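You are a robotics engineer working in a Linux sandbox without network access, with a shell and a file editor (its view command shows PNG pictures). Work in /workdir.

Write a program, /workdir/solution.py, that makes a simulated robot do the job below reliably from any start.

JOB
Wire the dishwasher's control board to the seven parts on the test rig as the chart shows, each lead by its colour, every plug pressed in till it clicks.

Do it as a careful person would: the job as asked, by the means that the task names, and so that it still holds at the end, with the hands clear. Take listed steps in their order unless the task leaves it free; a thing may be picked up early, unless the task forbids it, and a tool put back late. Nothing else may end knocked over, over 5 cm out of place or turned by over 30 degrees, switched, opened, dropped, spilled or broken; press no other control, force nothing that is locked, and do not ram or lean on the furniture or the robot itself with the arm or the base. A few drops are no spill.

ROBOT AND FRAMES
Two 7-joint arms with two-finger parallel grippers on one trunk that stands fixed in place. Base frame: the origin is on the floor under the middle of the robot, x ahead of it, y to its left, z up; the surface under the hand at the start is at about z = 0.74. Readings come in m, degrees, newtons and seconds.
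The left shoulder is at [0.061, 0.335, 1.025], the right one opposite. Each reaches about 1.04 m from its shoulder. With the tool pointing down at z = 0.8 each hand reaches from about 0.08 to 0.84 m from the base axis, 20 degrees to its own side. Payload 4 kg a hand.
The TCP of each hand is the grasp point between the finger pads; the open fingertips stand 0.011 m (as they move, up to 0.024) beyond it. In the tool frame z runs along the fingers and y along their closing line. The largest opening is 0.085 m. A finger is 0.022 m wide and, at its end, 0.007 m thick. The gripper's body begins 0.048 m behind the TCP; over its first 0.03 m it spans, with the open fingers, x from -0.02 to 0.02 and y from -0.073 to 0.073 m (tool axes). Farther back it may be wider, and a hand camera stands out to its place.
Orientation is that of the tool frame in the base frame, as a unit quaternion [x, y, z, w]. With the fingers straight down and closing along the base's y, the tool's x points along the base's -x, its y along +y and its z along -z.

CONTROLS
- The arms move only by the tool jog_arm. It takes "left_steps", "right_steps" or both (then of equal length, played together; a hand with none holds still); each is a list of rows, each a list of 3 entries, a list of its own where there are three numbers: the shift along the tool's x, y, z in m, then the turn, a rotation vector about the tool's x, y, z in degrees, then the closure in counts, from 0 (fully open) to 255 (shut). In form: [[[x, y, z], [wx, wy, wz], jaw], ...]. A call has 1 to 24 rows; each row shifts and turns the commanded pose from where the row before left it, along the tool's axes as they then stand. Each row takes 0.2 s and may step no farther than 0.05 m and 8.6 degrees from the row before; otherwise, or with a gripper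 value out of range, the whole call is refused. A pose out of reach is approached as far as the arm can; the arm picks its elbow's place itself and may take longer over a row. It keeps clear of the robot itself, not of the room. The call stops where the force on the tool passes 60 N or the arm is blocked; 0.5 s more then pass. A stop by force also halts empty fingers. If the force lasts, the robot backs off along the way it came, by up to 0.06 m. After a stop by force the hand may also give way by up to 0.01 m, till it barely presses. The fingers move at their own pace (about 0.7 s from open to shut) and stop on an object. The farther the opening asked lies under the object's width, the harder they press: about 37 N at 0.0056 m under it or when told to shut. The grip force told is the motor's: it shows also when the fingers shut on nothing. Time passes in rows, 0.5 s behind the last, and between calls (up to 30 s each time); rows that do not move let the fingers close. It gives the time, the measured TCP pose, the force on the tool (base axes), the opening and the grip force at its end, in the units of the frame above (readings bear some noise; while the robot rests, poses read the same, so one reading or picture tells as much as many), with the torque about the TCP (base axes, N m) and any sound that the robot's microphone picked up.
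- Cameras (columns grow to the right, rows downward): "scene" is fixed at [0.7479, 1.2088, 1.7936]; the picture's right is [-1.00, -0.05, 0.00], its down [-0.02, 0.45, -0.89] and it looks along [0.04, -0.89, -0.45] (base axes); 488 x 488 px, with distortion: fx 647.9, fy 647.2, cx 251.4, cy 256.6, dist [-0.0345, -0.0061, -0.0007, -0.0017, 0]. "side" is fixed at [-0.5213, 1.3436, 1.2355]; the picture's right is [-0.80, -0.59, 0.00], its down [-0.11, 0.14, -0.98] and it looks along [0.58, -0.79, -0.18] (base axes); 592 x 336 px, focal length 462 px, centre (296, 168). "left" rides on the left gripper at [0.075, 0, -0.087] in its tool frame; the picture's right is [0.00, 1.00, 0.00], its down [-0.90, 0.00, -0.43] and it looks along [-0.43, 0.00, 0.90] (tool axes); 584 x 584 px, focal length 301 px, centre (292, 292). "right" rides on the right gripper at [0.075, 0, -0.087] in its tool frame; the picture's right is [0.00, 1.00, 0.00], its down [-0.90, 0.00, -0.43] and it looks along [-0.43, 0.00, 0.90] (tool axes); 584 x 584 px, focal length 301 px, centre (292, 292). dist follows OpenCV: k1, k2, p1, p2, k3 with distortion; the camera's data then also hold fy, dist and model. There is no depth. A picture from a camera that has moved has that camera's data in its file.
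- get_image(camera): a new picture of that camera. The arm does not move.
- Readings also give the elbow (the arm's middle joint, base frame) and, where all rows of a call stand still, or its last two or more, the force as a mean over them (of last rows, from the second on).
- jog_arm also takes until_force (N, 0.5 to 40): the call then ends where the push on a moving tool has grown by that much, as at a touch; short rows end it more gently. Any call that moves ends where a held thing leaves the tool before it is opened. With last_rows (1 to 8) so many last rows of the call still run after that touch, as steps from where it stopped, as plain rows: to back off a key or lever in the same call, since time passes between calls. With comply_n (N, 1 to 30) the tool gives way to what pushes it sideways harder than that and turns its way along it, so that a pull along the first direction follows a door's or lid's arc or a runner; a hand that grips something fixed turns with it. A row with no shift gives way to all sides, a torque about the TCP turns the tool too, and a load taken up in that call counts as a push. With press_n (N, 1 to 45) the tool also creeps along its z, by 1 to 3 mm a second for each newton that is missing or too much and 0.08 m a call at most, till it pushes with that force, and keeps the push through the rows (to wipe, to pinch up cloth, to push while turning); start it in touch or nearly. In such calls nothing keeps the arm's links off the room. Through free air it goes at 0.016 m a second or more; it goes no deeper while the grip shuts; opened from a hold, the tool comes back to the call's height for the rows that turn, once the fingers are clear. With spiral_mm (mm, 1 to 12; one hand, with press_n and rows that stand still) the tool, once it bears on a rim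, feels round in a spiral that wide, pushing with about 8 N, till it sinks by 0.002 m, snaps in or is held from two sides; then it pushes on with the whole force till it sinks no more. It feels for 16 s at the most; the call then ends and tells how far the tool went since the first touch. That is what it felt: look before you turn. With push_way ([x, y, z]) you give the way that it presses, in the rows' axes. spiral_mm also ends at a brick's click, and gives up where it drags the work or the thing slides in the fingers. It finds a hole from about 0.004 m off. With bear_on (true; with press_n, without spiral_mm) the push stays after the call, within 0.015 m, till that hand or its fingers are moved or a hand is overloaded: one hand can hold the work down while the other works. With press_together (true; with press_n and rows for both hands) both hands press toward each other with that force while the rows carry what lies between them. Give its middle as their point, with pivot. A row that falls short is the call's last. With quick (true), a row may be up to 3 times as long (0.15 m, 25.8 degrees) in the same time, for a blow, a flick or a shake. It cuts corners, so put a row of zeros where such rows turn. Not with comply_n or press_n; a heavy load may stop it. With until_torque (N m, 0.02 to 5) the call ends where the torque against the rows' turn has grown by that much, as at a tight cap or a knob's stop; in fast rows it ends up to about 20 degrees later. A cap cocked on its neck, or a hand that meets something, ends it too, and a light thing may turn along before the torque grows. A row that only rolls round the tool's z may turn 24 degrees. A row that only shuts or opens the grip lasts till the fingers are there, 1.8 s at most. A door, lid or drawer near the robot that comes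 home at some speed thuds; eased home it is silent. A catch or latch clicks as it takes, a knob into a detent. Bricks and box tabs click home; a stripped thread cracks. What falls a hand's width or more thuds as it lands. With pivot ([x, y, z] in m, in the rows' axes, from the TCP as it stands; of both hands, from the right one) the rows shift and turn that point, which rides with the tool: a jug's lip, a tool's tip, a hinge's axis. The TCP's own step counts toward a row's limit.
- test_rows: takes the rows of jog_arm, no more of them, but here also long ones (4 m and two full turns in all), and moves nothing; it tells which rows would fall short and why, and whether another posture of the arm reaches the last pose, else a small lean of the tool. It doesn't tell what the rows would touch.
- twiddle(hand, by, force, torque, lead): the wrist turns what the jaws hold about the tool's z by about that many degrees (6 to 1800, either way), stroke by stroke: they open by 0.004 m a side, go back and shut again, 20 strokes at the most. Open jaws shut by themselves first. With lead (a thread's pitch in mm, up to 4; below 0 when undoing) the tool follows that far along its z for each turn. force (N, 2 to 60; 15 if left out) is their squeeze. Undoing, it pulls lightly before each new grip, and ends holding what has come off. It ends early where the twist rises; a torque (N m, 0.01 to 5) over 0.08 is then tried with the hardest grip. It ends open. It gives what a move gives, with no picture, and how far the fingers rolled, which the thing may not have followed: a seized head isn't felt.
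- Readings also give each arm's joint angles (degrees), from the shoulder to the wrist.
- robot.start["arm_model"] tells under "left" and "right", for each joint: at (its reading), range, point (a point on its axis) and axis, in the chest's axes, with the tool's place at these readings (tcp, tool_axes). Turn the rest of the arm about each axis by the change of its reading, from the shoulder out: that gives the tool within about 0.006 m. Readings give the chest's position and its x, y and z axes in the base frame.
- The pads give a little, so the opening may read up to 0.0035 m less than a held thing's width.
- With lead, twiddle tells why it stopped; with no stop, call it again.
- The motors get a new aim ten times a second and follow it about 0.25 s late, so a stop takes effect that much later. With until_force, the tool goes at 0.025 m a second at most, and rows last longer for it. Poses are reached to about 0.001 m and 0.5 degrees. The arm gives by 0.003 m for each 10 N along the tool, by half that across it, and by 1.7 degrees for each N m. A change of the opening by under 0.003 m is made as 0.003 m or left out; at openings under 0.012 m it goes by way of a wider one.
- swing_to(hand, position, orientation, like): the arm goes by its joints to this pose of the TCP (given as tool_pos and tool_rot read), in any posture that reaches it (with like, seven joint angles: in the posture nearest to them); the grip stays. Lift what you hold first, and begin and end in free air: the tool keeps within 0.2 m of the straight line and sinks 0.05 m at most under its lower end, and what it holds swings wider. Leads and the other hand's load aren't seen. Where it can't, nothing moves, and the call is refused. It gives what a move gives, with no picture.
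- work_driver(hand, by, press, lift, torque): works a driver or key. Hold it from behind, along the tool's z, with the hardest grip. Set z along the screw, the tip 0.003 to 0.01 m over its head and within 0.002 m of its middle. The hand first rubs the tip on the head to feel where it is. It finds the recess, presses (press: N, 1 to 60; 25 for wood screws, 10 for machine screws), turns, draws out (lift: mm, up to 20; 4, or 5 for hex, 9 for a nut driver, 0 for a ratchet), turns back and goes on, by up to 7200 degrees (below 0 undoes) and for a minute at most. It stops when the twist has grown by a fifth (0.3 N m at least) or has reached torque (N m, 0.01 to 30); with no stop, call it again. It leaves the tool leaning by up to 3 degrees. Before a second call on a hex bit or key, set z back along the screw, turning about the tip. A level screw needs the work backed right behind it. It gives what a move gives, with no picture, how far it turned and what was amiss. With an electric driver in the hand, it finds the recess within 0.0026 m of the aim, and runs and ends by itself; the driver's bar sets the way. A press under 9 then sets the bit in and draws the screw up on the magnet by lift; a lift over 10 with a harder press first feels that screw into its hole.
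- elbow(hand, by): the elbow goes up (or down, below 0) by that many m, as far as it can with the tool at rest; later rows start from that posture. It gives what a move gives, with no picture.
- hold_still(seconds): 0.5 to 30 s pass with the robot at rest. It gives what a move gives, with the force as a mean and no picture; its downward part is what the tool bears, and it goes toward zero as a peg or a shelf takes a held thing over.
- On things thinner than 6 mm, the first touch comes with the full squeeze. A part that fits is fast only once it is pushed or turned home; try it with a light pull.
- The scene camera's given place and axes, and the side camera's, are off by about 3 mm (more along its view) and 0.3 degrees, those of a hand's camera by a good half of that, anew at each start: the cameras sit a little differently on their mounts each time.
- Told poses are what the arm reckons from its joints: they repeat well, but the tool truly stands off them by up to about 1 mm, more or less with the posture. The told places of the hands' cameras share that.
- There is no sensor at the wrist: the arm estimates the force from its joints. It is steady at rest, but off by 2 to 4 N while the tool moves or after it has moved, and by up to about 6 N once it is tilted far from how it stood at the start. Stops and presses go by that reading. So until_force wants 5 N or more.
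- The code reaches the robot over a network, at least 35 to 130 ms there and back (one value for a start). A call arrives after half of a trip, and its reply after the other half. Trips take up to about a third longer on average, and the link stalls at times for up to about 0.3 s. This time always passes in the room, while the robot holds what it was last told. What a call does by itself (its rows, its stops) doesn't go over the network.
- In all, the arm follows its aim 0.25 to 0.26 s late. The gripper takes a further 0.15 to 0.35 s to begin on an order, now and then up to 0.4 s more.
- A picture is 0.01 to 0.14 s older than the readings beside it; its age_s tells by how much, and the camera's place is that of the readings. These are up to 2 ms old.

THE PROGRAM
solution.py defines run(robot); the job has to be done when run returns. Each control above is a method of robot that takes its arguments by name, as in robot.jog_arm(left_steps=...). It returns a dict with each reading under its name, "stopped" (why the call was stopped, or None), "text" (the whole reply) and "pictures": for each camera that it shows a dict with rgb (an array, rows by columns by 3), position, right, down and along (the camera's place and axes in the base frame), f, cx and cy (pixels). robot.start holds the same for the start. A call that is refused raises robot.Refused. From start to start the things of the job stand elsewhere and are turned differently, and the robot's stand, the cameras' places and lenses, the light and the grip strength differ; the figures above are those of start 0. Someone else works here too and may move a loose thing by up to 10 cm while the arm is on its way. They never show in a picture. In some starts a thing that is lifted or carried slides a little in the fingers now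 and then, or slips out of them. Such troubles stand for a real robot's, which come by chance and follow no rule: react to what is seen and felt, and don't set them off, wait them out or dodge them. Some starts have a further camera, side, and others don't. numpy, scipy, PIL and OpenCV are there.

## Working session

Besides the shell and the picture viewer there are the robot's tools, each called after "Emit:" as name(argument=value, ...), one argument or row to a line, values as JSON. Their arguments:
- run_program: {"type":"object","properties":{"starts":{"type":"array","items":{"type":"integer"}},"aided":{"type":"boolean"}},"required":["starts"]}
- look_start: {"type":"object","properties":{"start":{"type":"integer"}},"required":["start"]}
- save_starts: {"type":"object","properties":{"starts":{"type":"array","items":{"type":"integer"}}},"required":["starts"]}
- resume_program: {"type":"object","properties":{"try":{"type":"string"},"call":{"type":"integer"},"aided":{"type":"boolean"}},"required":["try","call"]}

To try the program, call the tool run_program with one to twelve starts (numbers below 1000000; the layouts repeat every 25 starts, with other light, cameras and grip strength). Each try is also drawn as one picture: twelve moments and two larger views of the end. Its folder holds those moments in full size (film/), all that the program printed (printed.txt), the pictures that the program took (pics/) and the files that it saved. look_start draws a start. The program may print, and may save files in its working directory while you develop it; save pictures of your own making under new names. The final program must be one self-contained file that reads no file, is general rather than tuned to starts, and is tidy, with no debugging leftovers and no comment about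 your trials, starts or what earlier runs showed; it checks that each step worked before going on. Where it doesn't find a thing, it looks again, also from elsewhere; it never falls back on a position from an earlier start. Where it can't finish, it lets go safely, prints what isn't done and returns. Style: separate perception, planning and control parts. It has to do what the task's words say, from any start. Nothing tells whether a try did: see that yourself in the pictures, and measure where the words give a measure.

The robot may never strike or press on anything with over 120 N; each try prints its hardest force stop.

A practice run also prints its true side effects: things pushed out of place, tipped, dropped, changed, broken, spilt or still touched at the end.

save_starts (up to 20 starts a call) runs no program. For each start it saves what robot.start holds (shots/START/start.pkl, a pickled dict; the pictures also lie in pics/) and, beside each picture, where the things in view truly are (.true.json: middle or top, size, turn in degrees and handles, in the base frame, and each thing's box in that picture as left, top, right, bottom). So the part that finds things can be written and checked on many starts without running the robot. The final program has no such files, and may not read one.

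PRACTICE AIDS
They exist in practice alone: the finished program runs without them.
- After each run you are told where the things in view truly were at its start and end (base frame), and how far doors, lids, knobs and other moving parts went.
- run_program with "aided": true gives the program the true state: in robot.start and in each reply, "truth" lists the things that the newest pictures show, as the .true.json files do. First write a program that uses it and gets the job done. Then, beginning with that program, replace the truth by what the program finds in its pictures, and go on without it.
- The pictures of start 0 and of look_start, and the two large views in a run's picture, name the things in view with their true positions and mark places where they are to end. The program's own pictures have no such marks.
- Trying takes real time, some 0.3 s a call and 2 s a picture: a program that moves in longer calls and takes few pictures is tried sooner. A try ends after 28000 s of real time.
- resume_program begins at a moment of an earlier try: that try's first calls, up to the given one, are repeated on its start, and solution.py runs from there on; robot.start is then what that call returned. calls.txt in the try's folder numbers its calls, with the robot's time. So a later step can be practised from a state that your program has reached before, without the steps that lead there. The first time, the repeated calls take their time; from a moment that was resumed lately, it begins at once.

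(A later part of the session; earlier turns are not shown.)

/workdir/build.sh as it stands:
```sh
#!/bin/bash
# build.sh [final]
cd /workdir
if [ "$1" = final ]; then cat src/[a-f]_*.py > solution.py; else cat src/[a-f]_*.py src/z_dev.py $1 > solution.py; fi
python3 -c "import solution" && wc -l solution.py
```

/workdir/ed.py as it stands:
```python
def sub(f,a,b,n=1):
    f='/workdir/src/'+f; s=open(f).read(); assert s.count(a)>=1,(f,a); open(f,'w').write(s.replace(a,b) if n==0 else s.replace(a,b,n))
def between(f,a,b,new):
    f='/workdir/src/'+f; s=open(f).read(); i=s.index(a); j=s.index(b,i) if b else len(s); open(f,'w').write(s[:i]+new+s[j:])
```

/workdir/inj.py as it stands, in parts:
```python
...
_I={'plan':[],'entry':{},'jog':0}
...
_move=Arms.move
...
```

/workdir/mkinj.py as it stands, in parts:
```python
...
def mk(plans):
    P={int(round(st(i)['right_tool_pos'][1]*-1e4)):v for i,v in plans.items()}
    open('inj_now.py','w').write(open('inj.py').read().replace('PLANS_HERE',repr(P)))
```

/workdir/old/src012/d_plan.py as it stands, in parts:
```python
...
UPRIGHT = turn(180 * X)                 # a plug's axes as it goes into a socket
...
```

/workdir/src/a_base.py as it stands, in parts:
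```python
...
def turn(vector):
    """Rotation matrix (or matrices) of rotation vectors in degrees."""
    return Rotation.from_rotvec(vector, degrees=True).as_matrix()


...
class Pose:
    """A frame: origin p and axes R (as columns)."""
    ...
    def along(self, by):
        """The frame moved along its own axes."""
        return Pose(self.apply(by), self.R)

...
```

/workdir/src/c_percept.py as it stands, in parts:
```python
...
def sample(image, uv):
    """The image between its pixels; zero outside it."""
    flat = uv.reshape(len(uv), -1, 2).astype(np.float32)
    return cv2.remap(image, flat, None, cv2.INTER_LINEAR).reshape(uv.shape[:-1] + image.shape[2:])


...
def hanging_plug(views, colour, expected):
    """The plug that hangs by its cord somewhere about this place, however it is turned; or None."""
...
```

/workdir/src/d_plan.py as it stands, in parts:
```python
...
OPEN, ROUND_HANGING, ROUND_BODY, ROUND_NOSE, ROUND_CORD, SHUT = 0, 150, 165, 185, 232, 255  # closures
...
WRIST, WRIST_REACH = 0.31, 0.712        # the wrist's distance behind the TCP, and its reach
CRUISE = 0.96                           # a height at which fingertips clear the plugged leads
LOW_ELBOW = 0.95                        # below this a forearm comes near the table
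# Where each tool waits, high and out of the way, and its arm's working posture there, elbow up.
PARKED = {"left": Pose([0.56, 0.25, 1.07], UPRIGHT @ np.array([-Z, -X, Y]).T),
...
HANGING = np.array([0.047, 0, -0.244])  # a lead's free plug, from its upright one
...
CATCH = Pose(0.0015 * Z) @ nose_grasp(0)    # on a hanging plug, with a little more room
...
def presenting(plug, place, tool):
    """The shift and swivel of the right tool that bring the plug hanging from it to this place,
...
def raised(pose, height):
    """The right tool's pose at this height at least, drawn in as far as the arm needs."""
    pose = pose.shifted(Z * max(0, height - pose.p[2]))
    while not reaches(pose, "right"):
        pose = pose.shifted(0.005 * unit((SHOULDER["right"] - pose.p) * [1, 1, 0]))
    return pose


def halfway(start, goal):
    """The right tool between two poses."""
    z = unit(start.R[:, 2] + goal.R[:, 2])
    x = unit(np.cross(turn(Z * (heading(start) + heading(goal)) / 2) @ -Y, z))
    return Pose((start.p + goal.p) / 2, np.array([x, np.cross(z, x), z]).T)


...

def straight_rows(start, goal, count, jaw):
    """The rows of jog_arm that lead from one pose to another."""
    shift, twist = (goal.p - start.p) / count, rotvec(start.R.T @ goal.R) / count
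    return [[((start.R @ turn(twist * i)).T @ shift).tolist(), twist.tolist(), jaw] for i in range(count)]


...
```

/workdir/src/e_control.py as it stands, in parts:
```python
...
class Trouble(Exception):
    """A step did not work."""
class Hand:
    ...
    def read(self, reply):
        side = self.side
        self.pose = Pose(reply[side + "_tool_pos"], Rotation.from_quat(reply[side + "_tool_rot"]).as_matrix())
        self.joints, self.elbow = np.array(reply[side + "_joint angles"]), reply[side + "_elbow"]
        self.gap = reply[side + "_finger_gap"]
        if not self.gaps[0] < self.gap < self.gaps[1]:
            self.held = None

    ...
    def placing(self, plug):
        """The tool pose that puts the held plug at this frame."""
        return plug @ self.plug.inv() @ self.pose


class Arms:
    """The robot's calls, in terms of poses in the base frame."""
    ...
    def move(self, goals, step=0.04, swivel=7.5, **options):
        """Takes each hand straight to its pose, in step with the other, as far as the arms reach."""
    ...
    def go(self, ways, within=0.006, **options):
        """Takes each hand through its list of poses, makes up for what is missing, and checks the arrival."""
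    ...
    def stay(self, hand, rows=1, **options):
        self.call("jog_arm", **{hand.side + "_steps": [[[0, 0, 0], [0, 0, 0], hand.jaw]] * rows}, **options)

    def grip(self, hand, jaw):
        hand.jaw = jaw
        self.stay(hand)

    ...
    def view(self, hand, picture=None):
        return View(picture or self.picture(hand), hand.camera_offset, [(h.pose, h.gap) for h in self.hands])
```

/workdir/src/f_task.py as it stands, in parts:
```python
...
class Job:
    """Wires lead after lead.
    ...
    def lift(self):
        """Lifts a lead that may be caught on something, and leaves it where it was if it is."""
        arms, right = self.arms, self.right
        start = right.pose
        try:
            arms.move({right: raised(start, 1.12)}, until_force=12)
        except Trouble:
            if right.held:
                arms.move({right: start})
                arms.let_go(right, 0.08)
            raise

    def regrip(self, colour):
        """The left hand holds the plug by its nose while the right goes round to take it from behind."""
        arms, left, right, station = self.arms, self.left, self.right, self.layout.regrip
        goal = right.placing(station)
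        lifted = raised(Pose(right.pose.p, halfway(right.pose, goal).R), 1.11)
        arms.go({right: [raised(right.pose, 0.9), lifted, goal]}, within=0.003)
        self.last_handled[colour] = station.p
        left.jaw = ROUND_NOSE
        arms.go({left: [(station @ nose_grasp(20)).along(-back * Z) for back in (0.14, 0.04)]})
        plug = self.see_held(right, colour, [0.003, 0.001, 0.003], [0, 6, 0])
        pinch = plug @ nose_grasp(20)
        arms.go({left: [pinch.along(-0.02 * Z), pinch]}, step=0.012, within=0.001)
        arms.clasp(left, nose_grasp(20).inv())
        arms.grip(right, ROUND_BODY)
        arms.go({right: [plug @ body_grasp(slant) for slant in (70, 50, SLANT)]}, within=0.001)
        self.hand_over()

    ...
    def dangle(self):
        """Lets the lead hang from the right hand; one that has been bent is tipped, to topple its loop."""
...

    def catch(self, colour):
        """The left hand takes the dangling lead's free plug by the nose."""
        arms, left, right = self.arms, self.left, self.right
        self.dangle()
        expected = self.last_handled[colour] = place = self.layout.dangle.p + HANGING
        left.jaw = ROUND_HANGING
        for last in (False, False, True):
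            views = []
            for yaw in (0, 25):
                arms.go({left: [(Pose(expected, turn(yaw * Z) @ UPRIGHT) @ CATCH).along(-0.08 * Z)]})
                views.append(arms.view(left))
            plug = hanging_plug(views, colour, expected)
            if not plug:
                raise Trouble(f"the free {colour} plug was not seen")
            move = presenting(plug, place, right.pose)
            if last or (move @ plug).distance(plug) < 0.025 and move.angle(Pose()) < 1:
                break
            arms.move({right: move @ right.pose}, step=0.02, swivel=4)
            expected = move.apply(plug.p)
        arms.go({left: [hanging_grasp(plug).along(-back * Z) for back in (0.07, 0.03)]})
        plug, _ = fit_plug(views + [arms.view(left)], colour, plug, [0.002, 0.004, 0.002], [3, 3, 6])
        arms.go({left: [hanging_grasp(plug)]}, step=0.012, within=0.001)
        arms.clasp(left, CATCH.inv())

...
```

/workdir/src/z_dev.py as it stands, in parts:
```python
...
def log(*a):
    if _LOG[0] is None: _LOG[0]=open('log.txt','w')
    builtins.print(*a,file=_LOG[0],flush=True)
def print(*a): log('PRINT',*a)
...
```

View /workdir/runs/023_start80/film.png

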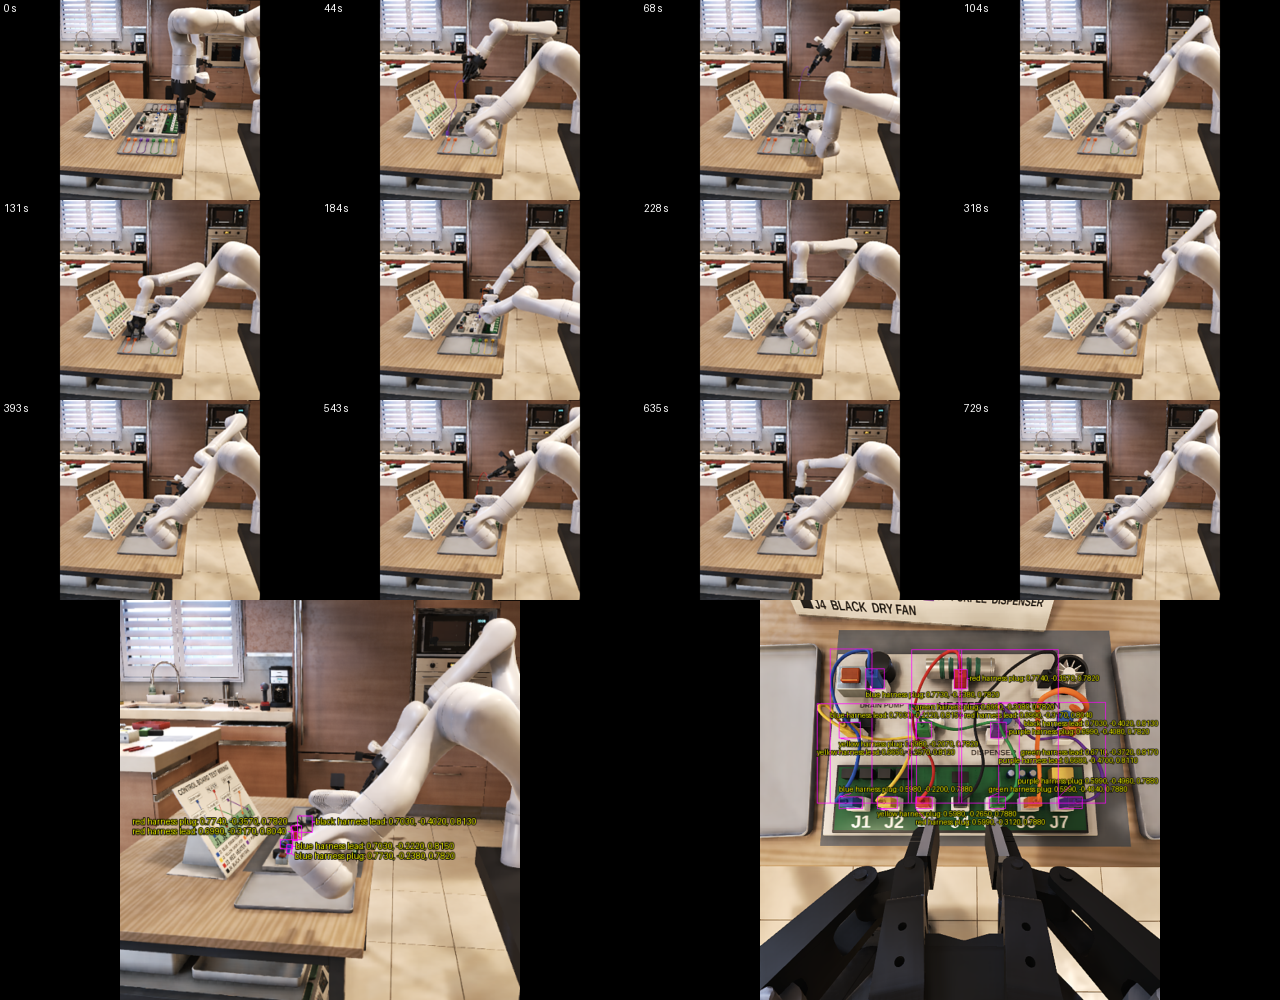

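```bash
cd /workdir; cat > t9.py <<'E'
import sys,pickle,glob,numpy as np
run=sys.argv[1]
for s in sys.argv[2:]:
    out=[];seen=set()
    for f in sorted(glob.glob(f'runs/{run}_start{s}/p*.pkl')):
        d=pickle.load(open(f,'rb'))
        if d['step']=='regrip' and d['colour'] not in seen and d['truth']:
            T=[t for t in d['truth'] if t['name']==d['colour']+' harness plug']
            if len(T)==2:
                seen.add(d['colour'])
                a,b=sorted(T,key=lambda t:-t['centre'][2])
                out.append('%s %s'%(d['colour'][:3],(1e3*(np.array(b['centre'])-a['centre'])).round().astype(int)))
    print(s,' '.join(out))
    tops={}
    for f in sorted(glob.glob(f'runs/{run}_start{s}/p*.pkl')):
        d=pickle.load(open(f,'rb'))
        if d['step']=='inspect' and d['truth']:
            for t in d['truth']:
                if t['name'].endswith('lead') and t['centre'][2]>.77: tops[t['name'][:3]]=t
    print('   ',{k:(round(t['centre'][2]*2-.79,3)) for k,t in tops.items()})
print(tops.get('yel'))
E
python3 t9.py 023 80 52 76 82
```

```text
80 pur [  68    0 -255] gre [  65    0 -252] yel [  63    2 -256] blu [  66   11 -276] red [  62    7 -248]
    {'pur': 0.832, 'gre': 0.844, 'yel': 0.834, 'blu': 0.84, 'red': 0.818, 'bla': 0.836}
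52 pur [  67    1 -255] gre [  64    1 -252] yel [  63    2 -254] blu [  63    1 -269] red [  63    2 -249]
    {'pur': 0.83, 'gre': 0.846, 'yel': 0.88, 'blu': 0.818, 'red': 0.818, 'bla': 0.836}
76 pur [  63   -6 -256] gre [  64    1 -253] yel [  62    2 -255] blu [  78    4 -265] red [  65   -3 -250]
    {'pur': 0.836, 'gre': 0.846, 'yel': 0.88, 'blu': 0.818, 'red': 0.818, 'bla': 0.834}
82 pur [  65   -3 -257] gre [  66    0 -253] yel [  62    1 -257] blu [  69   14 -266] red [  62    8 -252]
    {'pur': 0.83, 'gre': 0.848, 'yel': 0.884, 'blu': 0.816, 'red': 0.818, 'bla': 0.838}
{'name': 'yellow harness lead', 'centre': [0.665, -0.272, 0.837], 'corners': [[0.686, -0.315, 0.857], [0.696, -0.311, 0.838], [0.706, -0.215, 0.831], [0.589, -0.272, 0.826]], 'top_z': 0.861}
```

```bash
cd /workdir; cat inj.py mkinj.py; cat sm.py; head -c 1200 runs/023_start80/calls.txt; ls shots | tr '\n' ' '
```

```text
# ---- dev: forced drops, to exercise the recoveries. (colour, step, nth entry into the step, nth jog in it, hand)
_PLANS=PLANS_HERE
_I={'plan':[],'entry':{},'jog':0}
def _count(name):
    f=getattr(Job,name)
    def g(self,*a,**k):
        col=a[0] if a and a[0] in CHART else _S['colour']
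        _I['entry'][col,name]=_I['entry'].get((col,name),0)+1; _I['jog']=0
        return f(self,*a,**k)
    setattr(Job,name,g)
for _n in 'pick regrip catch carry plug_in take unplug'.split(): _count(_n)
_move=Arms.move
def _m(s,*a,**k):
    _move(s,*a,**k); _I['jog']+=1
    for it in list(_I['plan']):
        c,st,n,j,side=it
        if (c,st,n,j)==(_S['colour'],_S['step'],_I['entry'].get((c,st)),_I['jog']):
            _I['plan'].remove(it); log('## FORCED DROP',it)
            for h in s.hands:
                if h.side[0] in side: s.grip(h,120); s.stay(h,3); s.grip(h,SHUT)
            raise Trouble('forced drop')
Arms.move=_m
_press=Arms.press
def _p(s,hand,force,**k):
    for it in _I['plan']:
        if it[0]==_S['colour'] and it[1]=='weak' and (_S['step']!='press_home' or it[2]>0):
            if _S['step']=='press_home' and force==2: _I['plan'][_I['plan'].index(it)]=(it[0],'done',0,0,0)
            force=min(force,12)
    _press(s,hand,force,**k)
Arms.press=_p
_run2=run
def run(robot):
    _I['plan']=list(_PLANS.get(int(round(robot.start['right_tool_pos'][1]*-1e4)),[]))
    _run2(robot)
import sys
from tools import *
def mk(plans):
    P={int(round(st(i)['right_tool_pos'][1]*-1e4)):v for i,v in plans.items()}
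    open('inj_now.py','w').write(open('inj.py').read().replace('PLANS_HERE',repr(P)))
import sys,re
ab=dict(prepare='',pick='P',regrip='G',catch='C',carry='',plug_in='I',take='T',unplug='U',grasp_in='s',press_home='H',lift='L',inspect='.',recover='r',put_down='D')
lim=int(sys.argv[2])
for s in sys.argv[3:]:
    out=''; col=None; c=0
    for l in open(f'/workdir/runs/{sys.argv[1]}_start{s}/log.txt'):
        m=re.search(r' c (\d+)',l)
        if m: c=int(m[1])
        if l.startswith('=='):
            w=l.split()
            if w[2] in 'purple orange green yellow blue red black'.split() and w[2]!=col: col=w[2]; out+=' '+col[:3]+':'
            out+=ab.get(w[1],w[1][:2])
        elif l.startswith('##'): out+='#'
        elif l.startswith('PRINT'):
            t=re.sub(r'PRINT (\w+ lead: )?|stopped in row \d+ |; the commanded.*| hand|the ','',l.strip()); out+='[%d %s]'%(c,t[:38])
        elif 'heard' in l and (h:=re.findall(r'heard: ([^|\n]*)',l)[0].strip())!='snap': out+='{%d %s}'%(c,h)
        elif "'press_n': 36" in l: out+='~'
        elif 'spiral_mm' in l: out+='@'
        elif 'SWING' in l and col: out+='w' if 'mv r' in l else 'W'
        elif 'ELBOW' in l: out+='e'
        if 'leant' in l: out+='!LEANT!'
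        if l.startswith('Traceback'): out+=' CRASH'
    print(s,out[:lim],'\n')
1 12.9 s swing_to
2 20.8 s swing_to
3 20.8 s get_image
4 22.7 s jog_arm
5 22.8 s get_image
6 24.8 s jog_arm
7 24.9 s get_image
8 26.3 s jog_arm
9 26.4 s get_image
10 28.3 s jog_arm
11 31.6 s jog_arm
12 33.1 s jog_arm
13 33.2 s get_image
14 34.5 s jog_arm
15 36.1 s jog_arm
16 36.9 s jog_arm
17 37.6 s jog_arm
18 39.0 s jog_arm
19 40.2 s jog_arm
20 41.3 s jog_arm
21 43.6 s jog_arm
22 46.3 s jog_arm
23 48.1 s jog_arm
24 49.3 s jog_arm
25 49.3 s get_image
26 49.5 s get_image
27 50.6 s jog_arm
28 51.5 s jog_arm
29 52.9 s jog_arm
30 54.0 s jog_arm
31 55.9 s jog_arm
32 57.1 s jog_arm
33 58.4 s jog_arm
34 59.2 s jog_arm
35 60.4 s jog_arm
36 61.8 s jog_arm
37 62.9 s jog_arm
38 64.3 s jog_arm
39 66.2 s jog_arm
40 66.3 s get_image
41 67.7 s jog_arm
42 67.8 s get_image
43 70.3 s jog_arm
44 71.2 s jog_arm
45 71.3 s get_image
46 72.7 s jog_arm
47 73.9 s jog_arm
48 75.2 s jog_arm
49 77.2 s jog_arm
50 78.2 s jog_arm
51 78.2 s get_image
52 79.5 s jog_arm
53 80.5 s jog_arm
54 82.2 s jog_arm
55 84.0 s jog_arm
56 85.8 s jog_arm
57 87.4 s jog_arm
58 89.1 s jog_arm
59 90.3 s jog_arm
60 91.4 s jog_arm
61 91.5 s get_image
62 91.6 s get_image
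63 92.7 s jog_arm
64 93.7 s jog_arm
65 94.9 s jog_arm
66 96.2 s j0 1 10 11 12 13 14 15 16 17 18 19 2 20 21 22 23 24 25 26 3 4 5 52 57 58 59 6 60 61 62 63 64 65 66 67 68 69 7 70 71 72 73 74 75 8 9 
```

```bash
cd /workdir; cat mock.py; cat tools.py | head -80; cat off.py | head -60
```

```text
# kinematic smoke test: python3 mock.py N  (random misses, drops, failed looks)
import sys,os,random,numpy as np
sys.path.insert(0,'/workdir'); import solution as S
from tools import *
from scipy.spatial.transform import Rotation as Ro
os.makedirs('/tmp/mock',exist_ok=True); os.chdir('/tmp/mock')
class R:
    class Refused(Exception): pass
    def __init__(s,seed,p):
        s.start=st(0); s.r=random.Random(seed); s.p=p; s.t=0; s.low=9
        s.P={h:S.Pose(s.start[h+'_tool_pos'],Ro.from_quat(s.start[h+'_tool_rot']).as_matrix()) for h in('left','right')}; s.g={'left':.085,'right':.085}; s.j={'left':0,'right':0}
    def rep(s,stop=None,text=''):
        d=dict(stopped=stop,text=text,time_s=round(s.t,1))
        for h in s.P: d.update({h+'_tool_pos':s.P[h].p,h+'_tool_rot':Ro.from_matrix(s.P[h].R).as_quat(),h+'_finger_gap':s.g[h],h+'_wrist_force':[0,0,0],h+'_elbow':[0,0,s.r.choice([1.1]*30+[.9])],h+'_joint angles':[s.r.choice([0,0,90])]*7})
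        return d
    def swing_to(s,hand,position,orientation,like=None): s.P[hand]=S.Pose(position,Ro.from_quat(orientation).as_matrix()); return s.rep()
    def elbow(s,hand,by): return s.rep()
    def get_image(s,camera): return dict(text='',stopped=None,pictures={camera:dict(s.start['pictures'][camera],rgb=np.zeros((20,20,3),np.uint8))})
    def jog_arm(s,left_steps=None,right_steps=None,**k):
        stop=None; text=''
        assert not(left_steps and right_steps) or len(left_steps)==len(right_steps)
        for h,rows in(('left',left_steps),('right',right_steps)):
            if rows is None: continue
            assert 0<len(rows)<=24; s.t+=.2*len(rows)+.6
            for a,w,j in rows:
                assert np.linalg.norm(a)<=.05 and np.linalg.norm(w)<=8.6
                s.P[h]=s.P[h]@S.Pose(a,S.turn(w))
                if j!=s.j[h]: s.j[h]=j; s.g[h]=(0 if s.r.random()<s.p*2 else .006 if h=='left' else .0168) if j==255 else .085*(1-j/255)
                s.low=min(s.low,s.P[h].apply([0,0,.0245])[2])
            if s.j[h]==255 and s.g[h]>0 and s.r.random()<s.p/3: s.g[h]=0; stop='the held thing left the tool'
            if k.get('press_n')==12: s.P[h]=s.P[h].shifted([0,0,-s.r.choice([.004,.01,.01])])
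            if k.get('press_n',0)>20 and s.r.random()>s.p*4: text='heard: snap'
        if s.r.random()<s.p/20: stop='blocked'
        return s.rep(stop,text)
class V:
    n=0
    def __init__(s,*a): pass
rig=S.Pose([.58,-.39,.78])
S.View=V; S.camera_offset=lambda p:np.zeros(3); S.spot_rig=lambda *a:rig; S.fit_rig=lambda *a:(rig,np.ones(14)); S.follow_rig=lambda v,r,*a,**k:r
def fp(v,c,g,*a,**k): return g,1.0
S.fit_plug=fp
for seed in range(int(sys.argv[1])):
    r=R(seed,[0,.03,.1][min(seed,1+seed%2)])
    S.shows_plug=lambda *a:r.r.random()>r.p*3
    S.lying_plugs=lambda v,c,*a,**k:[] if r.r.random()<r.p*3 else [S.lying([.68,-.1,.75],-90) if c in'yellow green purple orange' else S.lying([.68,-.66,.75],90)]
    S.hanging_plug=lambda v,c,g,*a:None if r.r.random()<r.p*2 else S.Pose(g+[r.r.choice([0,0,.04]),0,0],S.turn([r.r.choice([0,0,35,-35]),r.r.choice([0,30]),r.r.choice([10,20,-60])])@S.UPRIGHT)
    out=[]; S.print=lambda *a:out.append(a[0])
    (getattr(S,'_run',S.run))(r); 
    print(seed,'t',int(r.t),'low %.3f'%r.low,'troubles',sum('lead:' in o for o in out),[o[:40] for o in out if 'lead:' not in o][:2])
import pickle, numpy as np, cv2, json
def st(i): return pickle.load(open(f'/workdir/shots/{i}/start.pkl','rb'))
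def save(n,im): cv2.imwrite(f'/workdir/v/{n}.png', np.ascontiguousarray(im[...,::-1]) if im.ndim==3 else im)
def tile(ims,n):
    h=max(i.shape[0] for i in ims); w=max(i.shape[1] for i in ims)
    r=(len(ims)+n-1)//n
    out=np.zeros((r*h,n*w,3),np.uint8)
    for k,i in enumerate(ims):
        if i.ndim==2: i=np.dstack([i]*3)
        out[k//n*h:k//n*h+i.shape[0],k%n*w:k%n*w+i.shape[1]]=i
    return out
def lab(im,t):
    im=np.ascontiguousarray(im).copy(); cv2.putText(im,str(t),(4,18),0,0.6,(0,0,0),3); cv2.putText(im,str(t),(4,18),0,0.6,(255,255,0),1); return im
def ld(run,n): return pickle.load(open(f'/workdir/runs/{run}/{n}.pkl','rb'))
def pic(run,n):
    d=ld(run,n); return list(d['pictures'].values())[0]
def up(im,k): return cv2.resize(np.ascontiguousarray(im),None,fx=k,fy=k,interpolation=cv2.INTER_CUBIC)
def proj(c,P):
    P=np.asarray(P,float); d=P-c['position']; z=d@c['along']
    x,y=d@c['right']/z,d@c['down']/z
    if 'dist' in c and c['dist'] is not None:
        k=c['dist']; r2=x*x+y*y
        if c.get('model','radial')=='radial':
            s=1+k[0]*r2+k[1]*r2**2+k[4]*r2**3
            x,y=x*s+2*k[2]*x*y+k[3]*(r2+2*x*x),y*s+k[2]*(r2+2*y*y)+2*k[3]*x*y
    return np.stack([c['cx']+c['f']*x,c['cy']+c.get('fy',c['f'])*y],-1)
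def ray(c,uv):
    uv=np.asarray(uv,float)
    d=c['along']+(uv[...,:1]-c['cx'])/c['f']*c['right']+(uv[...,1:]-c['cy'])/c['f']*c['down']
    return d/np.linalg.norm(d,axis=-1,keepdims=True)
def onz(c,uv,z):
    d=ray(c,uv); return c['position']+d*((z-c['position'][2])/d[...,2:])
def tri(obs):
    A=0;b=0
    for c,uv in obs:
        d=ray(c,uv); M=np.eye(3)-np.outer(d,d); A=A+M; b=b+M@c['position']
    P=np.linalg.solve(A,b); return P,[np.round(proj(c,P)-uv,1).tolist() for c,uv in obs]
def ldp(run,n):
    d=ld(run,n)
    for k,v in d['pictures'].items():
        if v['rgb'].ndim<3: v['rgb']=cv2.imdecode(v['rgb'],1)
    return d
def picp(run,n,cam=None):
    d=ldp(run,n)['pictures']; return d[cam] if cam else list(d.values())[0]
# offline helpers
from tools import *
import time
for _f in ('a_base','b_model','c_percept','d_plan'): exec(open(f'/workdir/src/{_f}.py').read())
np.set_printoptions(precision=2,suppress=True,linewidth=200)
def hp(d,s): return Pose(d[s+'_tool_pos'],Rotation.from_quat(d[s+'_tool_rot']).as_matrix())
def mkview(d,off,cam=None):
    cam=cam or list(d['pictures'])[0]
    return View(d['pictures'][cam],off[cam],[(hp(d,s),d[s+'_finger_gap']) for s in ('left','right')])
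def calib(run):
    s=ldp(run,'start')['pictures']
    return {'right':camera_offset([s['right'],picp(run,'ov')]),'left':camera_offset([s['left'],picp(run,'l0')])}
def draw(v,poses,k=4,half=40,col=(0,255,255),at=None):
    c=v.project((at or poses[0]).apply(BODY[0])); M=np.array([[k,0,(half-c[0])*k],[0,k,(half-c[1])*k]])
    im=cv2.warpAffine((v.rgb*255).astype(np.uint8),M,(2*half*k,2*half*k),flags=cv2.INTER_CUBIC)
    for j,P in enumerate(poses):
        for m,h in (BODY,NOSE):
            C=np.array([[a,b,c_] for a in(-1,1) for b in(-1,1) for c_ in(-1,1)])*h+m
            uv=v.project(P.apply(C))@M[:,:2].T+M[:,2]
            cv2.polylines(im,[cv2.convexHull((uv*16).astype(np.int32))],True,[col,(255,0,255),(255,255,255)][j%3],1,cv2.LINE_AA,4)
    return im
def pv(run,n):
    d=ldp(run,'p%03d'%n); v=mkview(d,d['off']); v.d=d; v.n=n; return v
def fits(run): return pickle.load(open(f'/workdir/runs/{run}/fits.pkl','rb'))
def tr(v,col,P):
    T=[t for t in v.d['truth'] or [] if t['name']==col+' harness plug']
    if not T: return None
    return min(T,key=lambda t:np.linalg.norm(P.apply([0,0,-.0072])-t['centre']))
```

```bash
cd /workdir; rm -rf old/src023; cp -r src old/src023; python3 - <<'E'
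from ed import *
sub('d_plan.py','''CRUISE = 0.96                           # a height at which fingertips clear the plugged leads
''','''CRUISE = 0.96                           # a height at which fingertips clear the plugged leads
OVER_TABLE, OVER_LEADS = 1.11, 1.20     # heights at which a trailing plug clears the table, and those leads
''')
sub('f_task.py','''        goal = right.placing(station)
        lifted = raised(Pose(right.pose.p, halfway(right.pose, goal).R), 1.11)
        arms.go({right: [raised(right.pose, 0.9), lifted, goal]}, within=0.003)
''','''        arms.go({right: trailing_route(right.pose, right.placing(station), self.layout.rig)}, within=0.003)
''')
sub('d_plan.py','''def straight_rows(''','''def trailing_route(start, goal, rig):
    """The right tool's way from a lead's place to a goal left of the rig, with the lead trailing from it."""
    turned = Pose(start.p, halfway(start, goal).R)
    if start.p[1] > rig.p[1] + 0.15:
        return [raised(start, 0.9), raised(turned, OVER_TABLE), goal]
    return [raised(start, 0.9), raised(turned, OVER_LEADS), raised(goal, OVER_LEADS), goal]


def straight_rows(''')
sub('f_task.py','arms.move({right: raised(start, 1.12)}, until_force=12)','arms.move({right: raised(start, OVER_TABLE)}, until_force=12)')
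between('f_task.py','    def catch(self, colour):','            move = presenting(','''    def see_hanging(self, colour, expected):
        """The plug that hangs about this place, and the left camera's views of it: from near, else from afar."""
        arms, left = self.arms, self.left
        for back, yaws in ((0.08, (0, 25)), (0.17, (30, 5))):
            views = []
            for yaw in yaws:
                arms.go({left: [(Pose(expected, turn(yaw * Z) @ UPRIGHT) @ CATCH).along(-back * Z)]})
                views.append(arms.view(left))
            if plug := hanging_plug(views, colour, expected):
                return plug, views
        raise Trouble(f"the free {colour} plug was not seen")

    def catch(self, colour):
        """The left hand takes the dangling lead's free plug by the nose."""
        arms, left, right = self.arms, self.left, self.right
        self.dangle()
        expected = self.last_handled[colour] = place = self.layout.dangle.p + HANGING
        left.jaw = ROUND_HANGING
        for last in (False, False, True):
            plug, views = self.see_hanging(colour, expected)
''')
E
grep -n -A32 'def see_hanging' src/f_task.py; cat ed.py
python3 - <<'E'
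s=open('/workdir/inj.py').read()
if '_regrip' not in s:
    s=s.replace("_press=Arms.press\n","""_regrip=Job.regrip
def _rg(self,colour):
    for it in list(_I['plan']):
        if it[:2]==(colour,'slip'):
            _I['plan'].remove(it); log('## FORCED SLIP',it); s=self.arms; h=s.right
            _move(s,{h:raised(h.pose,h.pose.p[2]+it[3]/1000)})
            s.grip(h,140); s.stay(h,2); s.grip(h,SHUT)
            raise Trouble('forced drop')
    return _regrip(self,colour)
Job.regrip=_rg
_press=Arms.press
""")
    open('/workdir/inj.py','w').write(s)
E
```

```text
170:    def see_hanging(self, colour, expected):
171-        """The plug that hangs about this place, and the left camera's views of it: from near, else from afar."""
172-        arms, left = self.arms, self.left
173-        for back, yaws in ((0.08, (0, 25)), (0.17, (30, 5))):
174-            views = []
175-            for yaw in yaws:
176-                arms.go({left: [(Pose(expected, turn(yaw * Z) @ UPRIGHT) @ CATCH).along(-back * Z)]})
177-                views.append(arms.view(left))
178-            if plug := hanging_plug(views, colour, expected):
179-                return plug, views
180-        raise Trouble(f"the free {colour} plug was not seen")
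181-
182-    def catch(self, colour):
183-        """The left hand takes the dangling lead's free plug by the nose."""
184-        arms, left, right = self.arms, self.left, self.right
185-        self.dangle()
186-        expected = self.last_handled[colour] = place = self.layout.dangle.p + HANGING
187-        left.jaw = ROUND_HANGING
188-        for last in (False, False, True):
189-            plug, views = self.see_hanging(colour, expected)
190-            move = presenting(plug, place, right.pose)
191-            if last or (move @ plug).distance(plug) < 0.025 and move.angle(Pose()) < 1:
192-                break
193-            arms.move({right: move @ right.pose}, step=0.02, swivel=4)
194-            expected = move.apply(plug.p)
195-        arms.go({left: [hanging_grasp(plug).along(-back * Z) for back in (0.07, 0.03)]})
196-        plug, _ = fit_plug(views + [arms.view(left)], colour, plug, [0.002, 0.004, 0.002], [3, 3, 6])
197-        arms.go({left: [hanging_grasp(plug)]}, step=0.012, within=0.001)
198-        arms.clasp(left, CATCH.inv())
199-
200-    def take(self, colour):
201-        """The right hand takes the plug that the left holds."""
202-        arms, left, right = self.arms, self.left, self.right

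def sub(f,a,b,n=1):
    f='/workdir/src/'+f; s=open(f).read(); assert s.count(a)>=1,(f,a); open(f,'w').write(s.replace(a,b) if n==0 else s.replace(a,b,n))
def between(f,a,b,new):
    f='/workdir/src/'+f; s=open(f).read(); i=s.index(a); j=s.index(b,i) if b else len(s); open(f,'w').write(s[:i]+new+s[j:])
```

```bash
cd /workdir; python3 - <<'E'
from mkinj import mk
import random
r=random.Random(5); C='purple orange green yellow blue red black'.split(); P={}
for s in (57,58,59,60,61,62,63,64):
    P[s]=[(c,'slip',1,r.choice([5,30,60,90,130]),'r') for c in r.sample(C,4)]
    print(s,[(p[0],p[3]) for p in P[s]])
mk(P)
E
./build.sh && python3 mock.py 3 && ./build.sh inj_now.py
```

```text
57 [('blue', 90), ('green', 30), ('red', 5), ('purple', 30)]
58 [('purple', 90), ('green', 130), ('yellow', 5), ('orange', 130)]
59 [('orange', 60), ('purple', 30), ('black', 90), ('yellow', 30)]
60 [('black', 30), ('purple', 30), ('orange', 5), ('yellow', 5)]
61 [('orange', 60), ('black', 60), ('red', 30), ('blue', 130)]
62 [('red', 30), ('black', 90), ('orange', 60), ('blue', 5)]
63 [('green', 60), ('yellow', 5), ('orange', 60), ('blue', 60)]
64 [('black', 130), ('blue', 60), ('red', 5), ('purple', 60)]
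1202 solution.py
0 t 649 low 0.746 troubles 0 []
1 t 798 low 0.746 troubles 6 []
2 t 756 low 0.746 troubles 2 []
1248 solution.py
```

Emit:
run_program(
  starts=[57,58,59,60,61,62,63,64],
  aided=true,
)

```text
start 57: the program ran to its end; ended at 931 s after 638 calls; force stops 0; side effects: none; picture: runs/024_start57/film.png
truly, at the start (base frame, m): yellow harness lead middle [0.599, -0.007, 0.747]; yellow harness plug middle [0.58, -0.103, 0.75], turned -98.0 degrees; yellow harness plug middle [0.618, -0.103, 0.75], turned -89.0 degrees; blue harness lead middle [0.624, -0.772, 0.747]; blue harness plug middle [0.618, -0.675, 0.75], turned -97.0 degrees; blue harness plug middle [0.655, -0.68, 0.75], turned -99.0 degrees; green harness lead middle [0.671, -0.007, 0.747]; green harness plug middle [0.652, -0.103, 0.75], turned -92.0 degrees; green harness plug middle [0.69, -0.103, 0.75], turned -96.0 degrees; red harness lead middle [0.695, -0.782, 0.747]; red harness plug middle [0.689, -0.684, 0.75], turned -96.0 degrees; red harness plug middle [0.727, -0.689, 0.75], turned -95.0 degrees; purple harness lead middle [0.743, -0.007, 0.747]; purple harness plug middle [0.724, -0.103, 0.75], turned -98.0 degrees; purple harness plug middle [0.762, -0.103, 0.75], turned -89.0 degrees; black harness lead middle [0.767, -0.791, 0.747]
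truly, at the end (base frame, m): yellow harness lead middle [0.664, -0.273, 0.83]; yellow harness plug middle [0.695, -0.222, 0.782], turned 177.0 degrees; yellow harness plug middle [0.591, -0.273, 0.788], turned -2.0 degrees; blue harness lead middle [0.693, -0.226, 0.801]; blue harness plug middle [0.767, -0.257, 0.782], turned -3.0 degrees; blue harness plug middle [0.594, -0.227, 0.788], turned 177.0 degrees; green harness lead middle [0.662, -0.386, 0.829]; green harness plug middle [0.688, -0.322, 0.782], turned 177.0 degrees; green harness plug middle [0.581, -0.41, 0.788], turned -2.0 degrees; red harness lead middle [0.688, -0.331, 0.804]; red harness plug middle [0.759, -0.377, 0.782], turned -3.0 degrees; red harness plug middle [0.588, -0.319, 0.788], turned 177.0 degrees; purple harness lead middle [0.647, -0.482, 0.811]; purple harness plug middle [0.681, -0.422, 0.782], turned 177.0 degrees; purple harness plug middle [0.575, -0.502, 0.788], turned -3.0 degrees; black harness lead middle [0.685, -0.417, 0.822]

start 58: the program ran to its end; ended at 969 s after 665 calls; force stops 0; side effects: none; picture: runs/024_start58/film.png
truly, at the start (base frame, m): yellow harness lead middle [0.592, 0.015, 0.747]; yellow harness plug middle [0.579, -0.082, 0.75], turned -95.0 degrees; yellow harness plug middle [0.617, -0.08, 0.75], turned -85.0 degrees; blue harness lead middle [0.635, -0.753, 0.747]; blue harness plug middle [0.616, -0.657, 0.75], turned -90.0 degrees; blue harness plug middle [0.654, -0.657, 0.75], turned -92.0 degrees; green harness lead middle [0.664, 0.019, 0.747]; green harness plug middle [0.651, -0.078, 0.75], turned -89.0 degrees; green harness plug middle [0.689, -0.075, 0.75], turned -92.0 degrees; red harness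 lead middle [0.707, -0.753, 0.747]; red harness plug middle [0.688, -0.657, 0.75], turned -88.0 degrees; red harness plug middle [0.726, -0.657, 0.75], turned -87.0 degrees; purple harness lead middle [0.736, 0.024, 0.747]; purple harness plug middle [0.723, -0.073, 0.75], turned -95.0 degrees; purple harness plug middle [0.761, -0.071, 0.75], turned -85.0 degrees; black harness lead middle [0.779, -0.753, 0.747]
truly, at the end (base frame, m): yellow harness lead middle [0.651, -0.302, 0.837]; yellow harness plug middle [0.678, -0.25, 0.782], turned 180.0 degrees; yellow harness plug middle [0.577, -0.306, 0.788], turned 0.0 degrees; blue harness lead middle [0.677, -0.255, 0.802]; blue harness plug middle [0.753, -0.281, 0.782], turned 0.0 degrees; blue harness plug middle [0.578, -0.26, 0.788], turned 179.0 degrees; green harness lead middle [0.623, -0.379, 0.796]; green harness plug middle [0.575, -0.444, 0.788], turned 1.0 degrees; green harness plug middle [0.676, -0.35, 0.782], turned 180.0 degrees; red harness lead middle [0.677, -0.353, 0.816]; red harness plug middle [0.75, -0.402, 0.782], turned 0.0 degrees; red harness plug middle [0.576, -0.352, 0.788], turned 179.0 degrees; purple harness lead middle [0.621, -0.474, 0.797]; purple harness plug middle [0.573, -0.536, 0.788], turned 1.0 degrees; purple harness plug middle [0.674, -0.45, 0.782], turned -180.0 degrees; black harness lead middle [0.678, -0.445, 0.809]

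start 59: the program ran to its end; ended at 955 s after 644 calls; force stops 0; side effects: none; picture: runs/024_start59/film.png
truly, at the start (base frame, m): yellow harness lead middle [0.599, -0.007, 0.747]; yellow harness plug middle [0.58, -0.103, 0.75], turned -98.0 degrees; yellow harness plug middle [0.618, -0.103, 0.75], turned -89.0 degrees; blue harness lead middle [0.63, -0.762, 0.747]; blue harness plug middle [0.613, -0.666, 0.75], turned -91.0 degrees; blue harness plug middle [0.651, -0.667, 0.75], turned -93.0 degrees; green harness lead middle [0.671, -0.007, 0.747]; green harness plug middle [0.652, -0.103, 0.75], turned -92.0 degrees; green harness plug middle [0.69, -0.103, 0.75], turned -96.0 degrees; red harness lead middle [0.701, -0.764, 0.747]; red harness plug middle [0.685, -0.668, 0.75], turned -90.0 degrees; red harness plug middle [0.723, -0.669, 0.75], turned -89.0 degrees; purple harness lead middle [0.743, -0.007, 0.747]; purple harness plug middle [0.724, -0.103, 0.75], turned -98.0 degrees; purple harness plug middle [0.762, -0.103, 0.75], turned -89.0 degrees; black harness lead middle [0.774, -0.767, 0.747]
truly, at the end (base frame, m): yellow harness lead middle [0.648, -0.285, 0.835]; yellow harness plug middle [0.674, -0.233, 0.782], turned -178.0 degrees; yellow harness plug middle [0.575, -0.291, 0.788], turned 2.0 degrees; blue harness lead middle [0.672, -0.238, 0.802]; blue harness plug middle [0.749, -0.262, 0.782], turned 1.0 degrees; blue harness plug middle [0.574, -0.245, 0.788], turned -179.0 degrees; green harness lead middle [0.646, -0.399, 0.827]; green harness plug middle [0.675, -0.333, 0.782], turned -179.0 degrees; green harness plug middle [0.576, -0.43, 0.788], turned 1.0 degrees; red harness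 lead middle [0.675, -0.342, 0.804]; red harness plug middle [0.75, -0.382, 0.782], turned 1.0 degrees; red harness plug middle [0.575, -0.338, 0.788], turned -179.0 degrees; purple harness lead middle [0.624, -0.458, 0.796]; purple harness plug middle [0.577, -0.522, 0.788], turned 3.0 degrees; purple harness plug middle [0.676, -0.433, 0.782], turned -178.0 degrees; black harness lead middle [0.681, -0.427, 0.821]

start 60: the program ran to its end; ended at 877 s after 629 calls; force stops 0; side effects: none; picture: runs/024_start60/film.png
truly, at the start (base frame, m): yellow harness lead middle [0.589, 0.002, 0.747]; yellow harness plug middle [0.575, -0.095, 0.75], turned -96.0 degrees; yellow harness plug middle [0.613, -0.093, 0.75], turned -85.0 degrees; blue harness lead middle [0.631, -0.736, 0.747]; blue harness plug middle [0.619, -0.639, 0.75], turned -94.0 degrees; green harness lead middle [0.661, 0.005, 0.747]; green harness plug middle [0.646, -0.091, 0.75], turned -90.0 degrees; green harness plug middle [0.684, -0.09, 0.75], turned -93.0 degrees; red harness lead middle [0.703, -0.74, 0.747]; red harness plug middle [0.69, -0.644, 0.75], turned -92.0 degrees; red harness plug middle [0.728, -0.646, 0.75], turned -91.0 degrees; purple harness lead middle [0.732, 0.009, 0.747]; purple harness plug middle [0.718, -0.088, 0.75], turned -96.0 degrees; purple harness plug middle [0.756, -0.086, 0.75], turned -85.0 degrees; black harness lead middle [0.775, -0.745, 0.747]; black harness plug middle [0.762, -0.649, 0.75], turned -98.0 degrees
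truly, at the end (base frame, m): yellow harness lead middle [0.667, -0.271, 0.828]; yellow harness plug middle [0.693, -0.214, 0.782], turned -177.0 degrees; yellow harness plug middle [0.596, -0.275, 0.788], turned 4.0 degrees; blue harness lead middle [0.692, -0.217, 0.801]; blue harness plug middle [0.769, -0.24, 0.782], turned 3.0 degrees; blue harness plug middle [0.594, -0.23, 0.788], turned -178.0 degrees; green harness lead middle [0.671, -0.38, 0.818]; green harness plug middle [0.697, -0.314, 0.782], turned -177.0 degrees; green harness plug middle [0.602, -0.414, 0.788], turned 4.0 degrees; red harness lead middle [0.698, -0.323, 0.804]; red harness plug middle [0.775, -0.36, 0.782], turned 4.0 degrees; red harness plug middle [0.598, -0.322, 0.788], turned -176.0 degrees; purple harness lead middle [0.674, -0.478, 0.812]; purple harness plug middle [0.702, -0.413, 0.782], turned -177.0 degrees; purple harness plug middle [0.606, -0.506, 0.788], turned 4.0 degrees; black harness lead middle [0.706, -0.409, 0.813]

start 61: the program ran to its end; ended at 880 s after 613 calls; force stops 0; side effects: none; picture: runs/024_start61/film.png
truly, at the start (base frame, m): yellow harness lead middle [0.588, -0.006, 0.747]; yellow harness plug middle [0.574, -0.103, 0.75], turned -95.0 degrees; yellow harness plug middle [0.612, -0.101, 0.75], turned -85.0 degrees; blue harness lead middle [0.638, -0.769, 0.747]; blue harness plug middle [0.618, -0.674, 0.75], turned -90.0 degrees; blue harness plug middle [0.656, -0.674, 0.75], turned -91.0 degrees; green harness lead middle [0.66, -0.003, 0.747]; green harness plug middle [0.646, -0.099, 0.75], turned -90.0 degrees; green harness plug middle [0.684, -0.097, 0.75], turned -93.0 degrees; red harness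 lead middle [0.709, -0.769, 0.747]; red harness plug middle [0.69, -0.674, 0.75], turned -88.0 degrees; red harness plug middle [0.728, -0.673, 0.75], turned -87.0 degrees; purple harness lead middle [0.732, 0.002, 0.747]; purple harness plug middle [0.718, -0.095, 0.75], turned -95.0 degrees; purple harness plug middle [0.756, -0.093, 0.75], turned -85.0 degrees; black harness lead middle [0.782, -0.769, 0.747]
truly, at the end (base frame, m): yellow harness lead middle [0.656, -0.266, 0.828]; yellow harness plug middle [0.686, -0.213, 0.782], turned 180.0 degrees; yellow harness plug middle [0.584, -0.268, 0.788], turned 0.0 degrees; blue harness lead middle [0.685, -0.217, 0.802]; blue harness plug middle [0.76, -0.244, 0.782], turned 0.0 degrees; blue harness plug middle [0.586, -0.223, 0.788], turned 179.0 degrees; green harness lead middle [0.657, -0.376, 0.818]; green harness plug middle [0.684, -0.313, 0.782], turned 180.0 degrees; green harness plug middle [0.582, -0.407, 0.788], turned 0.0 degrees; red harness lead middle [0.684, -0.322, 0.804]; red harness plug middle [0.758, -0.364, 0.782], turned -1.0 degrees; red harness plug middle [0.584, -0.314, 0.788], turned 179.0 degrees; purple harness lead middle [0.649, -0.473, 0.81]; purple harness plug middle [0.681, -0.413, 0.782], turned -180.0 degrees; purple harness plug middle [0.58, -0.499, 0.788], turned 0.0 degrees; black harness lead middle [0.686, -0.408, 0.814]

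start 62: the program ran to its end; ended at 913 s after 637 calls; force stops 0; side effects: none; picture: runs/024_start62/film.png
truly, at the start (base frame, m): yellow harness lead middle [0.599, -0.007, 0.747]; yellow harness plug middle [0.577, -0.102, 0.75], turned -100.0 degrees; yellow harness plug middle [0.615, -0.103, 0.75], turned -90.0 degrees; blue harness lead middle [0.634, -0.742, 0.747]; blue harness plug middle [0.618, -0.646, 0.75], turned -91.0 degrees; blue harness plug middle [0.656, -0.647, 0.75], turned -93.0 degrees; green harness lead middle [0.671, -0.009, 0.747]; green harness plug middle [0.649, -0.104, 0.75], turned -94.0 degrees; green harness plug middle [0.687, -0.105, 0.75], turned -97.0 degrees; red harness lead middle [0.706, -0.744, 0.747]; red harness plug middle [0.69, -0.648, 0.75], turned -90.0 degrees; red harness plug middle [0.728, -0.649, 0.75], turned -89.0 degrees; purple harness lead middle [0.743, -0.01, 0.747]; purple harness plug middle [0.721, -0.106, 0.75], turned -100.0 degrees; purple harness plug middle [0.759, -0.107, 0.75], turned -90.0 degrees; black harness lead middle [0.778, -0.747, 0.747]
truly, at the end (base frame, m): yellow harness lead middle [0.662, -0.291, 0.828]; yellow harness plug middle [0.69, -0.237, 0.782], turned -179.0 degrees; yellow harness plug middle [0.59, -0.294, 0.788], turned 1.0 degrees; blue harness lead middle [0.687, -0.241, 0.8]; blue harness plug middle [0.765, -0.268, 0.782], turned 2.0 degrees; blue harness plug middle [0.59, -0.249, 0.788], turned -179.0 degrees; green harness lead middle [0.661, -0.402, 0.818]; green harness plug middle [0.69, -0.337, 0.782], turned -179.0 degrees; green harness plug middle [0.589, -0.433, 0.788], turned 1.0 degrees; red harness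 lead middle [0.688, -0.347, 0.804]; red harness plug middle [0.764, -0.387, 0.782], turned 1.0 degrees; red harness plug middle [0.589, -0.341, 0.789], turned -180.0 degrees; purple harness lead middle [0.658, -0.499, 0.81]; purple harness plug middle [0.689, -0.437, 0.782], turned -179.0 degrees; purple harness plug middle [0.589, -0.525, 0.788], turned 1.0 degrees; black harness lead middle [0.694, -0.433, 0.813]

start 63: the program ran to its end; ended at 953 s after 658 calls; force stops 0; side effects: none; picture: runs/024_start63/film.png
truly, at the start (base frame, m): yellow harness lead middle [0.613, 0.049, 0.747]; yellow harness plug middle [0.58, -0.043, 0.75], turned -107.0 degrees; yellow harness plug middle [0.617, -0.049, 0.75], turned -97.0 degrees; blue harness lead middle [0.641, -0.774, 0.747]; blue harness plug middle [0.612, -0.68, 0.75], turned -84.0 degrees; blue harness plug middle [0.65, -0.677, 0.75], turned -86.0 degrees; green harness lead middle [0.684, 0.038, 0.747]; green harness plug middle [0.651, -0.054, 0.75], turned -102.0 degrees; green harness plug middle [0.688, -0.06, 0.75], turned -105.0 degrees; red harness lead middle [0.712, -0.767, 0.747]; red harness plug middle [0.684, -0.673, 0.75], turned -82.0 degrees; red harness plug middle [0.722, -0.67, 0.75], turned -82.0 degrees; purple harness lead middle [0.755, 0.027, 0.747]; purple harness plug middle [0.722, -0.065, 0.75], turned -107.0 degrees; purple harness plug middle [0.759, -0.071, 0.75], turned -97.0 degrees; black harness lead middle [0.784, -0.76, 0.747]
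truly, at the end (base frame, m): yellow harness lead middle [0.65, -0.274, 0.829]; yellow harness plug middle [0.679, -0.221, 0.782], turned -180.0 degrees; yellow harness plug middle [0.577, -0.276, 0.788], turned 1.0 degrees; blue harness lead middle [0.677, -0.224, 0.801]; blue harness plug middle [0.753, -0.252, 0.782], turned 0.0 degrees; blue harness plug middle [0.578, -0.23, 0.788], turned -180.0 degrees; green harness lead middle [0.652, -0.385, 0.821]; green harness plug middle [0.677, -0.321, 0.782], turned -180.0 degrees; green harness plug middle [0.575, -0.415, 0.788], turned 1.0 degrees; red harness lead middle [0.677, -0.331, 0.804]; red harness plug middle [0.751, -0.372, 0.782], turned 0.0 degrees; red harness plug middle [0.577, -0.323, 0.788], turned 180.0 degrees; purple harness lead middle [0.643, -0.487, 0.811]; purple harness plug middle [0.675, -0.421, 0.782], turned 179.0 degrees; purple harness plug middle [0.573, -0.507, 0.788], turned 1.0 degrees; black harness lead middle [0.68, -0.416, 0.815]

start 64: the program ran to its end; ended at 926 s after 634 calls; force stops 0; side effects: none; picture: runs/024_start64/film.png
truly, at the start (base frame, m): yellow harness lead middle [0.599, -0.007, 0.747]; yellow harness plug middle [0.58, -0.103, 0.75], turned -98.0 degrees; yellow harness plug middle [0.618, -0.103, 0.75], turned -89.0 degrees; blue harness lead middle [0.643, -0.759, 0.747]; blue harness plug middle [0.617, -0.665, 0.75], turned -86.0 degrees; blue harness plug middle [0.655, -0.662, 0.75], turned -87.0 degrees; green harness lead middle [0.671, -0.007, 0.747]; green harness plug middle [0.652, -0.103, 0.75], turned -92.0 degrees; green harness plug middle [0.69, -0.103, 0.75], turned -96.0 degrees; red harness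 lead middle [0.714, -0.754, 0.747]; red harness plug middle [0.689, -0.66, 0.75], turned -84.0 degrees; red harness plug middle [0.726, -0.657, 0.75], turned -83.0 degrees; purple harness lead middle [0.743, -0.007, 0.747]; purple harness plug middle [0.724, -0.103, 0.75], turned -98.0 degrees; purple harness plug middle [0.762, -0.103, 0.75], turned -89.0 degrees; black harness lead middle [0.786, -0.749, 0.747]
truly, at the end (base frame, m): yellow harness lead middle [0.663, -0.291, 0.833]; yellow harness plug middle [0.691, -0.241, 0.782], turned 179.0 degrees; yellow harness plug middle [0.589, -0.295, 0.788], turned -1.0 degrees; blue harness lead middle [0.69, -0.244, 0.801]; blue harness plug middle [0.765, -0.273, 0.782], turned -1.0 degrees; blue harness plug middle [0.591, -0.249, 0.788], turned 179.0 degrees; green harness lead middle [0.656, -0.405, 0.826]; green harness plug middle [0.688, -0.341, 0.782], turned 180.0 degrees; green harness plug middle [0.585, -0.433, 0.788], turned -1.0 degrees; red harness lead middle [0.687, -0.349, 0.804]; red harness plug middle [0.761, -0.393, 0.782], turned 0.0 degrees; red harness plug middle [0.588, -0.341, 0.788], turned 179.0 degrees; purple harness lead middle [0.632, -0.463, 0.796]; purple harness plug middle [0.582, -0.525, 0.788], turned 0.0 degrees; purple harness plug middle [0.685, -0.44, 0.782], turned 179.0 degrees; black harness lead middle [0.69, -0.435, 0.82]
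```

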